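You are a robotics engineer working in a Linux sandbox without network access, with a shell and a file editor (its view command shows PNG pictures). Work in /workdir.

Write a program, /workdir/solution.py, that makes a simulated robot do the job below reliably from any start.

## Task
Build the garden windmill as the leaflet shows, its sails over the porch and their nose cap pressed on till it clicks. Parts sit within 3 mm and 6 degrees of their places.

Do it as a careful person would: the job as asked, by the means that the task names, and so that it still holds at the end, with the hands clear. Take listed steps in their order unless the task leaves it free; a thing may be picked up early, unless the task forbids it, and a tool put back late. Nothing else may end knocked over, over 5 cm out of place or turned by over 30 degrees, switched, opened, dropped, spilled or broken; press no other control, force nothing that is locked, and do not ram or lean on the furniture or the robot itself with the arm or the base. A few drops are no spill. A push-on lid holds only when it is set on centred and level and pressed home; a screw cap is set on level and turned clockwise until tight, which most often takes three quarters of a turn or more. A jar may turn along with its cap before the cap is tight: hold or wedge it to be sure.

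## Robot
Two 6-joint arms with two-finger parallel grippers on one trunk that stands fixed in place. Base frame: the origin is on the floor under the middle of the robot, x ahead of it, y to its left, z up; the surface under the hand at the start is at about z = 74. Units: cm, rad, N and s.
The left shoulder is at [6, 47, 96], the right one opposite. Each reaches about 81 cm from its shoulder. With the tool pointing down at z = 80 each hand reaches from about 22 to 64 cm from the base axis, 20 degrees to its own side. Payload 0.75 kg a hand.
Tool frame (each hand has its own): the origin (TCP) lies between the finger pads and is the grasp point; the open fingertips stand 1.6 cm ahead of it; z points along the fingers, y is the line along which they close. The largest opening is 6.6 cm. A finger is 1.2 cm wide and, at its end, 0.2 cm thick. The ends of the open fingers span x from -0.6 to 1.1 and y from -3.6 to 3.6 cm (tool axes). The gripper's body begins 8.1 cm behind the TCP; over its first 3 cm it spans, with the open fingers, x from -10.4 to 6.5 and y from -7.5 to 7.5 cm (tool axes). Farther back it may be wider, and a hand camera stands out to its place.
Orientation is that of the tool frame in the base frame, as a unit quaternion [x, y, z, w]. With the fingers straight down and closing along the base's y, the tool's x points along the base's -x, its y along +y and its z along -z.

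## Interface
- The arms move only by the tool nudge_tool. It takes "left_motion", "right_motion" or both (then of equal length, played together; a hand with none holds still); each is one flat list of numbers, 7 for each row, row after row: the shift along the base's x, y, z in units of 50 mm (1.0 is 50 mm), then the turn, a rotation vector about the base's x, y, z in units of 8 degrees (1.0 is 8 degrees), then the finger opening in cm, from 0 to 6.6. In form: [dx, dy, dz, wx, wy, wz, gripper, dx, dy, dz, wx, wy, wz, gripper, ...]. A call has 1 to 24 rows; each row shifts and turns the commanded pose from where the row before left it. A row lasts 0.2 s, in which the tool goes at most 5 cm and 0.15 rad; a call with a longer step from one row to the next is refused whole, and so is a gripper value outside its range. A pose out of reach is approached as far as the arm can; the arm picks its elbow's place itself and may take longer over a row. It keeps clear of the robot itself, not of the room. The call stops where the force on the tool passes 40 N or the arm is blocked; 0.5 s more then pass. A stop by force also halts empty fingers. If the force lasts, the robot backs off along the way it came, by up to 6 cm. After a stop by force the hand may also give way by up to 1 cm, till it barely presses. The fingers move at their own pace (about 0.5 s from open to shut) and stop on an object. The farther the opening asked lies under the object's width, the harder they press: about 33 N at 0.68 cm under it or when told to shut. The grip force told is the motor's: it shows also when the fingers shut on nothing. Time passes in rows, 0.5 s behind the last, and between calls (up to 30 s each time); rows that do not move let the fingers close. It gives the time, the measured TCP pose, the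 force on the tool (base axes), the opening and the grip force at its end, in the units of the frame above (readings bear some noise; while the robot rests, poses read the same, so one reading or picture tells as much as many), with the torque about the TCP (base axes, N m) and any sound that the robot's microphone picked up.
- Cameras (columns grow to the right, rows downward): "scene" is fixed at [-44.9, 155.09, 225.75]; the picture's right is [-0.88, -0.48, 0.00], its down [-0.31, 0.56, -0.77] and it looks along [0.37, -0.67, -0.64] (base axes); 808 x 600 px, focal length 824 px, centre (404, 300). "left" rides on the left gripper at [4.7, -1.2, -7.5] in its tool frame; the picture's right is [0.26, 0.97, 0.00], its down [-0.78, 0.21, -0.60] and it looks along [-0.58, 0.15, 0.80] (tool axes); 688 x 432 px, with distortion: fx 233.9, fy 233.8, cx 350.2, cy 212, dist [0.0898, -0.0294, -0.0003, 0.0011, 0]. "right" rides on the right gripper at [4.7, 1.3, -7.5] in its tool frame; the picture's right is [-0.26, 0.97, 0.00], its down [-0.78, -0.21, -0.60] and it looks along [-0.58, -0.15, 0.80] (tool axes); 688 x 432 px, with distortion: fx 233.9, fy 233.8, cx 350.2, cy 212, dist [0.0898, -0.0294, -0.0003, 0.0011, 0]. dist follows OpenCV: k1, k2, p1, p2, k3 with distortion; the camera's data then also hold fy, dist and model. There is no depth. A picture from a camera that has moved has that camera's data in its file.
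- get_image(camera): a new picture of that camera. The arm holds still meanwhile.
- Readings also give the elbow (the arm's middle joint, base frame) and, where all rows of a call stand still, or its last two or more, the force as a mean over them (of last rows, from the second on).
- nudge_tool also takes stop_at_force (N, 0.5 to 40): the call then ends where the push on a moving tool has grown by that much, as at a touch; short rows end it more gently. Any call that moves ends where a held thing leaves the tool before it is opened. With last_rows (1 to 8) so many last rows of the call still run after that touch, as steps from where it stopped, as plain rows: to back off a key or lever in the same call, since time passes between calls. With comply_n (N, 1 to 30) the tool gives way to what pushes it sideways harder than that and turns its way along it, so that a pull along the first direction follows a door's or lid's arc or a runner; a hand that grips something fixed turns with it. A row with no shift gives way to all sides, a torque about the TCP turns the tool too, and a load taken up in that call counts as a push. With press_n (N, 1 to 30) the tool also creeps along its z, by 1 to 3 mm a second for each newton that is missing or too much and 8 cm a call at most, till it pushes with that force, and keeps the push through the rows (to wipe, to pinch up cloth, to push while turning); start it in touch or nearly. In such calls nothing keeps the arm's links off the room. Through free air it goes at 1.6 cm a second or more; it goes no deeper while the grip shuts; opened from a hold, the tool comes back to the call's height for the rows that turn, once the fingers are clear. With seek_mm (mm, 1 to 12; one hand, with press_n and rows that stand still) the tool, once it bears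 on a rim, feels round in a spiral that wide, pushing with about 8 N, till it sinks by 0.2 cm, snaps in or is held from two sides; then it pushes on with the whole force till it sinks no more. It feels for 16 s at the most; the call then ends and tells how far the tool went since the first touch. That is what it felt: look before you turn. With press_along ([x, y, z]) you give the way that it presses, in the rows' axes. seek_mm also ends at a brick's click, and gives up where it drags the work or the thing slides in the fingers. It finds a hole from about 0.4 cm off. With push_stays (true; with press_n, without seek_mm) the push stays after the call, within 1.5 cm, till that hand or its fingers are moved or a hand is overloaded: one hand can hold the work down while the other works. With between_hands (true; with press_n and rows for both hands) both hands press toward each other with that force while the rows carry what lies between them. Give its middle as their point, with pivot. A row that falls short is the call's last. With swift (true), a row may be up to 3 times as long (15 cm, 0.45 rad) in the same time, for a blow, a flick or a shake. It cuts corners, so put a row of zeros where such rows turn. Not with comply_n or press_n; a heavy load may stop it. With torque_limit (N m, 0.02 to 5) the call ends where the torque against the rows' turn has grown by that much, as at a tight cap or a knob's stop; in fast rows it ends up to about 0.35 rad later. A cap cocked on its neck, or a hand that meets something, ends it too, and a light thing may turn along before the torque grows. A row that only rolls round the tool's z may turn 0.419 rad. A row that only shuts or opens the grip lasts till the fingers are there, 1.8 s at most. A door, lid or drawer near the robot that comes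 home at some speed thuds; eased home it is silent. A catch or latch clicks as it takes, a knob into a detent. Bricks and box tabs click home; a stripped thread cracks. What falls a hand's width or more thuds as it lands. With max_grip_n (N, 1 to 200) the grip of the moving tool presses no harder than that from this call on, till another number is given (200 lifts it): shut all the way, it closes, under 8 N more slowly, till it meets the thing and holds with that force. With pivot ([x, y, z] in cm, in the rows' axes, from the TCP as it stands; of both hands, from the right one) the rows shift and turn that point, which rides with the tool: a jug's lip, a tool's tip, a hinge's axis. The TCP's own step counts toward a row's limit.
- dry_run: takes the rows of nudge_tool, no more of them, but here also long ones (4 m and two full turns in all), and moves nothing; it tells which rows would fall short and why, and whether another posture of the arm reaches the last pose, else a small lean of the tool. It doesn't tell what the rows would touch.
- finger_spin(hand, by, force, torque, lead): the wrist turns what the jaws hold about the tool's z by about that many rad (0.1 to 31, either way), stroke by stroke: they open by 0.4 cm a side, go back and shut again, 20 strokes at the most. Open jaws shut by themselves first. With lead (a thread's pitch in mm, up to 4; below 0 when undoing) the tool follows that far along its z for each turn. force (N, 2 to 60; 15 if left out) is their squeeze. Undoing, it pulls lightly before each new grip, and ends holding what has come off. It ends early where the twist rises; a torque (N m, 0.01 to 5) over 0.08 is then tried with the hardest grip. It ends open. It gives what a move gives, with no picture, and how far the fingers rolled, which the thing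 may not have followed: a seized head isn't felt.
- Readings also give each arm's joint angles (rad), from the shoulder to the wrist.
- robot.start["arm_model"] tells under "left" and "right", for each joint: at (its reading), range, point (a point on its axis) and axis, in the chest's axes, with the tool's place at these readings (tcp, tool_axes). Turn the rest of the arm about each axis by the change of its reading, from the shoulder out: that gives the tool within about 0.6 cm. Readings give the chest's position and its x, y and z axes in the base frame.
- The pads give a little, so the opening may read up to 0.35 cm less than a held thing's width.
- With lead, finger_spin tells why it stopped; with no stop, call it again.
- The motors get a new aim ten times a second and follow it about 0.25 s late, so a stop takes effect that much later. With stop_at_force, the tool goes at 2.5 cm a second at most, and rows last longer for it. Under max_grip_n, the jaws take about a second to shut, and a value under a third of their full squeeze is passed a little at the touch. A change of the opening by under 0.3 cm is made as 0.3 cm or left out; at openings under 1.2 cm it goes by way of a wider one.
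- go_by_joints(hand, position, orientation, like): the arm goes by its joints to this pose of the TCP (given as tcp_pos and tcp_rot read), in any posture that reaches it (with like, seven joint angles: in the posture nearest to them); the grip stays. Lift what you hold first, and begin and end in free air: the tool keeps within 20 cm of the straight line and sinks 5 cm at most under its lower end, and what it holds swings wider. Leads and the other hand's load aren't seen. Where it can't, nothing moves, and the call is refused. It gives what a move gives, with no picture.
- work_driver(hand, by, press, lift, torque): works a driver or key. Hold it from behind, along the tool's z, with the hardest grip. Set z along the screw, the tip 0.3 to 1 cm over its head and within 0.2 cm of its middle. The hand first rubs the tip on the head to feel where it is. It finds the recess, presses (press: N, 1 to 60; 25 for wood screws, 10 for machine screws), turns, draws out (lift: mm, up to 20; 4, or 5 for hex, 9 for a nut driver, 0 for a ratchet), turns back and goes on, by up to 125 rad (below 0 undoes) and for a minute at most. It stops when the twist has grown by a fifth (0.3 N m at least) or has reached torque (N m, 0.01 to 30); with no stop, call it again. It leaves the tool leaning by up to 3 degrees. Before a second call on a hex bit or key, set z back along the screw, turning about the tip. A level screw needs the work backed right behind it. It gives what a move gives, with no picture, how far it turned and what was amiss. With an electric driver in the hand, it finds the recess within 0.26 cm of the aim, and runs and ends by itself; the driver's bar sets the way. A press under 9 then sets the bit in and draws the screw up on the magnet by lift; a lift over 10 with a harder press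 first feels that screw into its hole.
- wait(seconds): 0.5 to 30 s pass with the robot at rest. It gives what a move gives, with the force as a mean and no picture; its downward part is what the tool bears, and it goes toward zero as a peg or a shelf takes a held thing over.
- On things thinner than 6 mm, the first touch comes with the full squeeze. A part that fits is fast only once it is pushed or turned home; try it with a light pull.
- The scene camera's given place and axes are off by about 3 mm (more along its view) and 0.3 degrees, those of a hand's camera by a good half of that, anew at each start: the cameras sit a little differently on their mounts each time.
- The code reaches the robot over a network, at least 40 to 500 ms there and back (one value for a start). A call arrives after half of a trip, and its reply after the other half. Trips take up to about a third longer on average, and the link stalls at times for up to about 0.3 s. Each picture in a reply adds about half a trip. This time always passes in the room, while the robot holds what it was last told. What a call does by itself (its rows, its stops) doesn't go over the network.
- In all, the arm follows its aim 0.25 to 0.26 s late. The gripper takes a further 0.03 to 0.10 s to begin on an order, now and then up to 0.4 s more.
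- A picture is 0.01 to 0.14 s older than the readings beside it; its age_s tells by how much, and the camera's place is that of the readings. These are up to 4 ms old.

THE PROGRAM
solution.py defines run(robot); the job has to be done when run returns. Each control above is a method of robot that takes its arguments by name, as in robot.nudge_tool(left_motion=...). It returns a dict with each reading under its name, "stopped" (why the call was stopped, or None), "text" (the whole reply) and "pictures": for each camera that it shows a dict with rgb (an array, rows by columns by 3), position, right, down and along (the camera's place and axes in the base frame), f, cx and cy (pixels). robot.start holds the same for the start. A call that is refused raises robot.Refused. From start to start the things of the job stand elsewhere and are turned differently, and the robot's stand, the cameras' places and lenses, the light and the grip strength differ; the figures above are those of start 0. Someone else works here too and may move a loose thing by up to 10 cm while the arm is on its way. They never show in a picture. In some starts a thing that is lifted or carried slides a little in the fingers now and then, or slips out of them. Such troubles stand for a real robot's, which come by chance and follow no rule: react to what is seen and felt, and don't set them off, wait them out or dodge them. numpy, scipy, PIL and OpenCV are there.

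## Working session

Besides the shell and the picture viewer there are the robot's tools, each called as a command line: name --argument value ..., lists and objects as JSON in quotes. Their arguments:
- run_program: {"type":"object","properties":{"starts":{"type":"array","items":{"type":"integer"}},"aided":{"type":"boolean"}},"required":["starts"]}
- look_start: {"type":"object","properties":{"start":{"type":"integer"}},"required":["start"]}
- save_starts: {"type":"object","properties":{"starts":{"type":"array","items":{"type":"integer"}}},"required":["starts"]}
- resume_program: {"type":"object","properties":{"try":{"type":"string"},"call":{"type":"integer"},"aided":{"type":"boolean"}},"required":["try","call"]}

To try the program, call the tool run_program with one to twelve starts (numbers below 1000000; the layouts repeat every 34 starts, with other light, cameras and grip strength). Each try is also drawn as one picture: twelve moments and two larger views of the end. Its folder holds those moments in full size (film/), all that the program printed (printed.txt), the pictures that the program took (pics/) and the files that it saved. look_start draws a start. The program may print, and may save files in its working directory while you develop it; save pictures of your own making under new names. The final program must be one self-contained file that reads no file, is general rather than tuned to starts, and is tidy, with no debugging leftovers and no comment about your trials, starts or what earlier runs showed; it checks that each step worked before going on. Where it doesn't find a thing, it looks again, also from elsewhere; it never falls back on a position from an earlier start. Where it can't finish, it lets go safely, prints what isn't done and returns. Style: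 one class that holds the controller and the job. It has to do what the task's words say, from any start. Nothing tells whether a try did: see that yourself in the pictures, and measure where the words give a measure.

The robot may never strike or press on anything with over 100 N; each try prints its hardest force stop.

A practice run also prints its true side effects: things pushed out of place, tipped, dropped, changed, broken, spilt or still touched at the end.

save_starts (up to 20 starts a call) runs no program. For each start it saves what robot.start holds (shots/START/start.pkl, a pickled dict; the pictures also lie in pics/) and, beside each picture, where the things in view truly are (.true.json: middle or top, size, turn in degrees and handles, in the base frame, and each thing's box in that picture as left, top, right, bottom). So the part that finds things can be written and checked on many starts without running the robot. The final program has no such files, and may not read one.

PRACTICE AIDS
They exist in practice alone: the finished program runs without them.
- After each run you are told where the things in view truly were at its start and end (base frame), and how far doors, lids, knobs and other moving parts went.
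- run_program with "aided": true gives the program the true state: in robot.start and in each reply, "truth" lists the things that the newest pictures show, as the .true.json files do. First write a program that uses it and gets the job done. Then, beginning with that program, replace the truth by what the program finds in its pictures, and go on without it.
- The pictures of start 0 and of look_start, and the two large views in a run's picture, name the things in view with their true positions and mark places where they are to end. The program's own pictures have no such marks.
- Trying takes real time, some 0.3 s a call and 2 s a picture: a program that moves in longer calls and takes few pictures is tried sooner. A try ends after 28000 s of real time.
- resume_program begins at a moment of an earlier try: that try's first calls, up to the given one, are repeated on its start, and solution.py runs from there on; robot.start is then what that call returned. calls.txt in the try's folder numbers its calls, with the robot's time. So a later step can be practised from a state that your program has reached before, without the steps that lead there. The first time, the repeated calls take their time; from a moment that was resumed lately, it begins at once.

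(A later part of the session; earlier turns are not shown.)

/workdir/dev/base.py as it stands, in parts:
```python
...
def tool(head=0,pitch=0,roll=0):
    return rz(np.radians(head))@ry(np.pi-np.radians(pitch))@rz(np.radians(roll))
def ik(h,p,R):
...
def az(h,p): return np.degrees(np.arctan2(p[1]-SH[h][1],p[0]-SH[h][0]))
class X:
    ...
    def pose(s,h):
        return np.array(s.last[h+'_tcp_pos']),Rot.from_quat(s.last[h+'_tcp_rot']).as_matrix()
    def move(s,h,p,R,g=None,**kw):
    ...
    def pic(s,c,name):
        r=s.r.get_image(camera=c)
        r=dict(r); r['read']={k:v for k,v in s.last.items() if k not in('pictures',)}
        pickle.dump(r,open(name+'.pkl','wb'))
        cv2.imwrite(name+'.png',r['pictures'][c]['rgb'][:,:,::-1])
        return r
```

View /workdir/tmp/a.png

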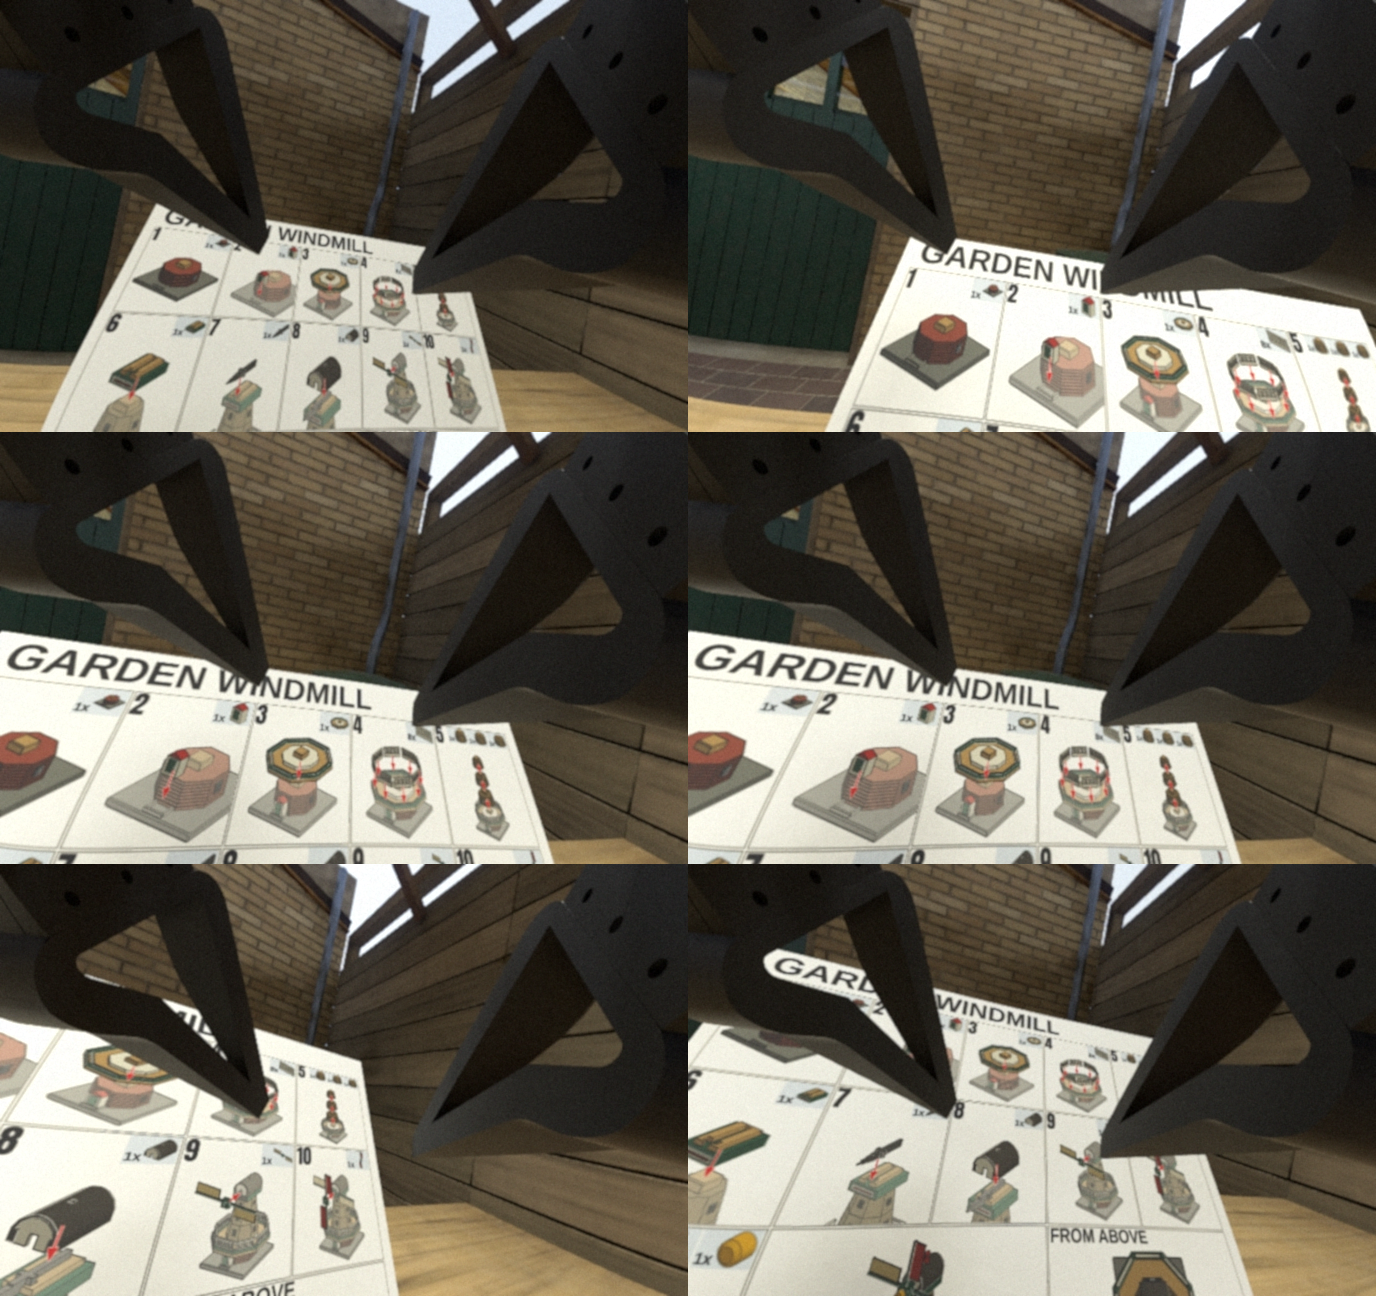

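View /workdir/tmp/b.png

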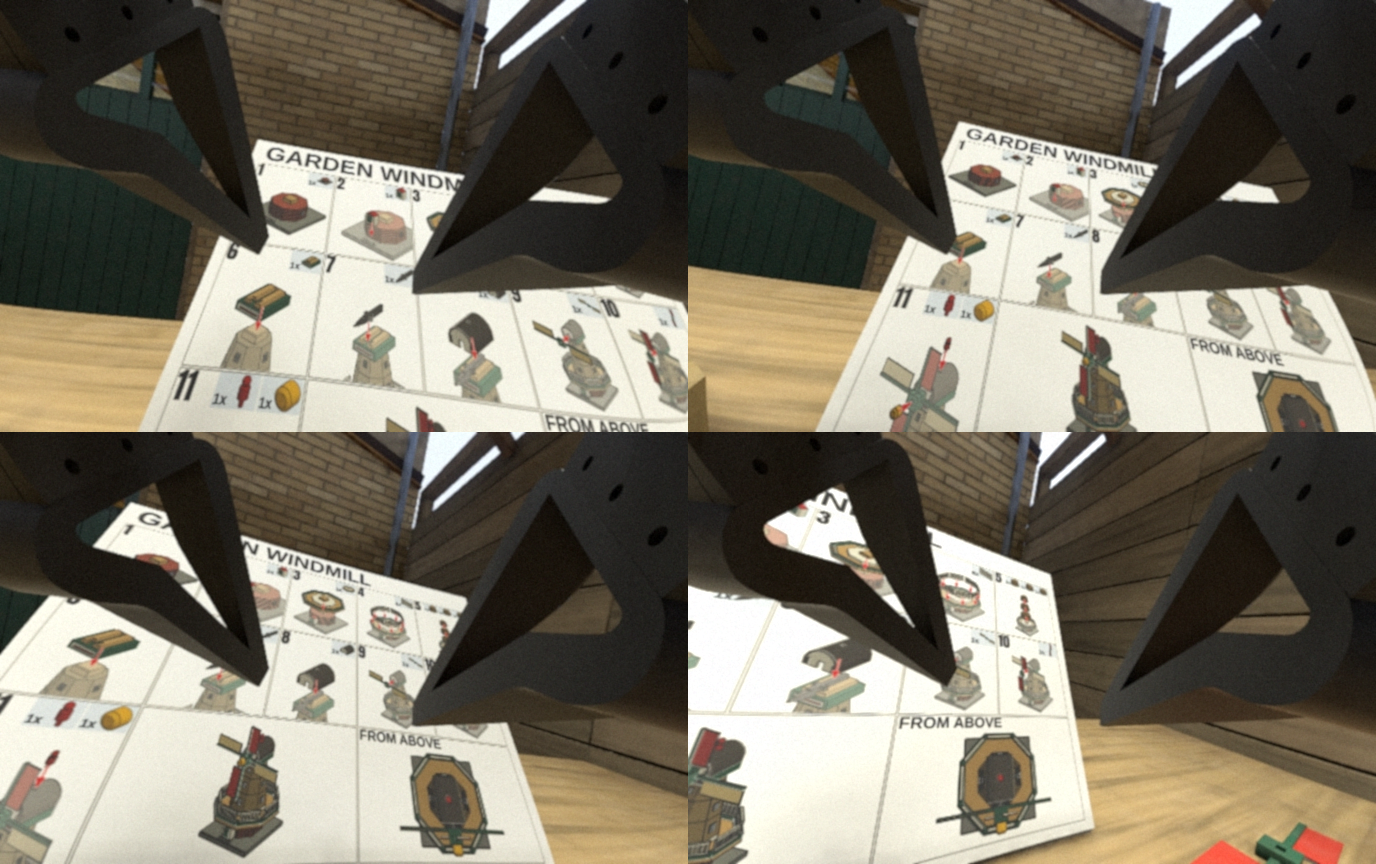

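```bash
cd /workdir; cat >> dev/base.py <<'E'
CAM={'left':(np.array([4.7,-1.2,-7.5]),np.array([[0.2588,0.9659,0],[-0.7765,0.2081,-0.5948],[-0.5745,0.1539,0.8039]]).T),
     'right':(np.array([4.7,1.3,-7.5]),np.array([[-0.2588,0.9659,0],[-0.7765,-0.2081,-0.5948],[-0.5745,-0.1539,0.8039]]).T)}
def view(h,t,R,dist,up=15):
    c,C=CAM[h]
    d=C@np.array([0,-np.sin(np.radians(up)),np.cos(np.radians(up))])
    return np.array(t)-R@(c+dist*d)
def go(x,h,p,R,n=2):
    p=np.array(p,float)
    if not x.move(h,p,R): return False
    for i in range(n):
        e=p-x.pose(h)[0]
        if np.linalg.norm(e)<0.5: break
        x.move(h,x.cmd[h][0]+e,R)
    return True
E
cat dev/base.py > solution.py; cat >> solution.py <<'E'
def run(robot):
    x=X(robot)
    x.move('left',[30,45,105],tool(0))
    def tour(h,name,t,dist,views):
        a=az(h,t)
        first=True
        for i,(dh,pitch,roll) in enumerate(views):
            R=tool(a+dh,pitch,roll)
            p=view(h,t,R,dist)
            q=ik(h,p,R)
            if q is None or q[6]>59.5: print('skip',name,i); continue
            if first:
                x.move(h,[p[0],p[1],max(p[2]+4,92)],R); first=False
            else:
                Rm=tool(a,0 if ik(h,p,tool(a)) is not None else 25,0)
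                if abs(roll-prev)>150: x.move(h,p+[0,0,4],Rm)
                x.move(h,p+[0,0,3],R)
            prev=roll
            go(x,h,p,R)
            x.pic(h,f'{name}{i}')
        p,R=x.cmd[h]
        x.move(h,[p[0]-2,p[1],96],tool(a,15))
    V=[(0,35,0),(0,0,0),(0,0,80),(0,0,160),(0,0,-80)]
    tour('right','floor',[30.9,-6.6,76.5],14,V)
    tour('right','roof',[35,-27.7,77.5],14,V)
    tour('right','fin',[31.5,-35.6,76],14,[(0,35,0),(0,55,0),(0,0,0)])
    tour('right','shaft',[35.5,-42,82],16,[(0,55,0),(-50,55,0),(50,55,0)]+V)
    tour('right','white',[46,-27,75],15,V)
    tour('right','red',[55,-26,75],15,V)
    tour('right','foot',[47.8,-4.8,79],17,[(0,35,0),(0,10,0),(-40,35,0),(0,25,60),(0,25,-60)])
    x.move('right',[30,-35,105],tool(0))
    tour('left','nose',[34.7,6.2,75.5],13,[(0,35,0),(-30,45,0),(0,0,0),(0,0,80)])
    tour('left','rack',[34,15,77],15,V+[(50,40,0),(-40,40,0)])
    tour('left','deck',[51.1,18.6,76],16,V)
    tour('left','porch',[58.6,7.4,76.5],14,[(0,35,0),(0,20,0),(30,35,0),(-30,35,0)])
    tour('left','large',[59.3,39,78],15,V)
    tour('left','medium',[46,34.9,78],15,V)
    tour('left','small',[30.8,38.8,78],15,V)
E
```

```text
(no output)
```

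run_program --starts '[0]'

```text
start 0: the program ran to its end; ended at 488 s after 332 calls; force stops 1, the hardest at 44 N; side effects: none; picture: runs/005_start0/film.png
truly, at the start (base frame, cm): windmill foot middle [47.8, -4.8, 77.6], turned -94.0 degrees; porch middle [58.6, 7.4, 75.9], turned -173.0 degrees; stage deck middle [51.1, 18.6, 75.6], turned -86.0 degrees; white railing middle [28.9, 18.7, 76.6], turned -89.0 degrees; white railing middle [29.1, 11.7, 76.6], turned -89.0 degrees; white railing middle [32.3, 18.8, 76.6], turned -89.0 degrees; white railing middle [32.5, 11.8, 76.6], turned -89.0 degrees; white railing middle [35.7, 18.9, 76.6], turned -89.0 degrees; white railing middle [35.9, 11.9, 76.6], turned -89.0 degrees; white railing middle [39.1, 19.0, 76.6], turned -89.0 degrees; white railing middle [39.3, 12.0, 76.6], turned -89.0 degrees; large thatched storey middle [59.3, 39.0, 76.9], turned -27.0 degrees; medium thatched storey middle [46.0, 34.9, 76.8], turned 79.0 degrees; small thatched storey middle [30.8, 38.8, 76.7], turned -144.0 degrees; green cap floor middle [30.9, -6.6, 75.3], turned 108.0 degrees; windshaft middle [37.3, -43.5, 80.0], turned -79.0 degrees
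truly, at the end (base frame, cm): windmill foot middle [47.8, -4.8, 77.6], turned -94.0 degrees; porch middle [58.6, 7.4, 75.9], turned -173.0 degrees; stage deck middle [51.1, 18.6, 75.6], turned -86.0 degrees; white railing middle [28.9, 18.7, 76.6], turned -89.0 degrees; white railing middle [28.8, 11.7, 76.6], turned -89.0 degrees; white railing middle [32.2, 18.7, 76.6], turned -89.0 degrees; white railing middle [32.6, 11.8, 76.6], turned -89.0 degrees; white railing middle [35.7, 18.9, 76.6], turned -89.0 degrees; white railing middle [35.6, 11.7, 76.6], turned -89.0 degrees; white railing middle [39.0, 19.0, 76.6], turned -89.0 degrees; white railing middle [39.2, 12.0, 76.6], turned -89.0 degrees; large thatched storey middle [59.3, 39.0, 76.9], turned -27.0 degrees; medium thatched storey middle [46.0, 34.9, 76.8], turned 79.0 degrees; small thatched storey middle [30.8, 38.8, 76.7], turned -144.0 degrees; green cap floor middle [30.9, -6.6, 75.3], turned 108.0 degrees; windshaft middle [37.3, -43.5, 80.0], turned -79.0 degrees
0.15 38.78 84.46] err [-0.97  0.62 -2.55] [-11.1  -30.85   8.95] None q [-0.33 -0.04  2.42  0.    0.76 -0.01 26.87] F [1.2, 2.2, 6.5]
left goal [31.12 38.16 87.  ] err [-1.84  1.11 -3.87] [-10.28 -29.51   8.55] None q [-0.34 -0.07  2.35  0.    0.87 -0.02 28.81] F [-0.6, -2.9, -2.0]
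left goal [32.   37.67 88.33] err [-2.54  1.52 -4.98] [-10.17 -29.53   8.67] None q [-0.34 -0.08  2.29  0.    0.92 -0.03 30.23] F [-0.8, -1.2, -1.1]
left goal [30.67 39.43 87.46] err [-1.21 -0.44 -4.02] [-29.65 -16.69  85.16] None q [-0.3  -0.11  2.37 -0.    0.88  1.42 28.22] F [0.4, -3.4, -0.5]
left goal [30.67 39.43 84.46] err [-1.23 -0.5  -1.  ] [-29.87 -16.7   85.36] None q [-0.3  -0.03  2.41 -0.    0.76  1.42 27.14] F [0.0, -0.2, 0.0]
left goal [31.9  39.94 85.45] err [-2.15 -0.83 -1.86] [-29.94 -16.77  85.11] None q [-0.27 -0.03  2.36 -0.    0.81  1.45 28.45] F [-1.8, -2.5, -0.9]
left goal [32.81 40.26 86.32] err [-2.88 -1.11 -2.64] [-29.85 -16.86  85.  ] None q [-0.25 -0.03  2.32 -0.    0.85  1.47 29.5 ] F [-1.4, -2.7, -1.3]
left goal [31.4  39.04 87.46] err [-2.61 -1.2  -2.18] [-22.73  28.13  85.75] None q [-0.3  -0.09  2.34 -0.    0.89  2.81 28.97] F [-5.1, -0.5, 1.3]
left goal [31.4  39.04 84.46] err [-2.19 -1.23 -1.71] [-22.94  28.07  84.67] None q [-0.3  -0.01  2.38 -0.    0.77  2.81 27.92] F [1.5, 0.1, 3.4]
left goal [33.59 40.27 86.16] err [-2.7  -1.39 -2.27] [-22.45  28.48  85.  ] None q [-0.24 -0.    2.3  -0.    0.85  2.87 30.16] F [-4.5, -1.8, 0.6]
left goal [34.11 40.43 86.73] err [-2.75 -1.32 -2.34] [-22.07  28.87  84.99] None q [-0.23 -0.    2.27 -0.    0.87  2.88 30.78] F [-3.3, -1.6, -2.6]
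left goal [30.71 38.16 88.46] err [-0.69  0.04 -3.52] [-13.11 -28.81   2.57] None q [-0.34 -0.12  2.34  0.    0.92 -0.02 29.03] F [4.9, -3.1, -1.4]
left goal [30.71 38.16 87.46] err [-0.59 -0.02 -2.41] [  9.44 -33.11 -74.64] None q [-0.34 -0.1   2.35  0.    0.88 -1.42 28.62] F [5.3, -1.0, -0.7]
left goal [30.71 38.16 84.46] err [-0.42 -0.15  0.69] [ 10.23 -33.96 -74.42] None q [-0.34 -0.02  2.39  0.    0.76 -1.42 27.56] F [0.9, 2.4, 3.6]
left goal [31.12 38.31 83.76] err [-0.83 -0.31  1.25] [ 10.17 -33.86 -74.44] None q [-0.33  0.01  2.39  0.    0.74 -1.41 27.69] F [0.4, 1.7, 2.0]
left goal [31.54 38.46 83.21] err [-1.21 -0.35  1.55] [ 10.25 -33.5  -74.46] None q [-0.32  0.04  2.38  0.    0.72 -1.4  27.87] F [-0.3, 2.3, 1.8]
left goal [29.54 38.46 96.  ] err [-1.35 -0.35  1.31] [-12.36 -22.12 -78.06] None q [-0.36 -0.47  2.39  0.01  0.96 -0.04 27.7 ] F [-5.3, -2.7, -2.3]
```

```bash
cd /workdir; cat > dev/mont.py <<'E'
import cv2,numpy as np,sys,glob
# mont.py out cols scale [crop x0,y0,x1,y1 | -] files...
out,cols,sc,crop=sys.argv[1],int(sys.argv[2]),float(sys.argv[3]),sys.argv[4]
ims=[]
for f in sys.argv[5:]:
    im=cv2.imread(f)
    if crop!='-':
        a,b,c,d=map(int,crop.split(',')); im=im[b:d,a:c]
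    im=cv2.resize(im,None,fx=sc,fy=sc,interpolation=cv2.INTER_CUBIC if sc>1 else cv2.INTER_AREA)
    cv2.putText(im,f.split('/')[-1][:-4],(3,14),0,0.5,(255,0,255),1)
    ims.append(im)
H=max(i.shape[0] for i in ims);W=max(i.shape[1] for i in ims)
ims=[cv2.copyMakeBorder(i,0,H-i.shape[0],0,W-i.shape[1],0) for i in ims]
while len(ims)%cols: ims.append(np.zeros_like(ims[0]))
cv2.imwrite(out,np.vstack([np.hstack(ims[i:i+cols]) for i in range(0,len(ims),cols)]))
E
ls runs/005_start0/*.png | xargs -n1 basename | tr '\n' ' '
```

```text
deck0.png deck1.png deck2.png deck3.png deck4.png film.png fin0.png fin1.png fin2.png floor0.png floor1.png floor2.png floor3.png floor4.png foot0.png foot1.png foot2.png foot3.png foot4.png large0.png large1.png large2.png large3.png large4.png medium0.png medium1.png medium2.png medium3.png medium4.png nose0.png nose1.png nose2.png nose3.png porch0.png porch1.png porch2.png porch3.png rack0.png rack1.png rack2.png rack3.png rack4.png rack5.png rack6.png red0.png red1.png red2.png red3.png red4.png roof0.png roof1.png roof2.png roof3.png roof4.png shaft0.png shaft1.png shaft2.png shaft3.png shaft4.png shaft5.png shaft6.png shaft7.png small0.png small1.png small2.png small3.png small4.png white0.png white1.png white2.png white3.png white4.png 
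```

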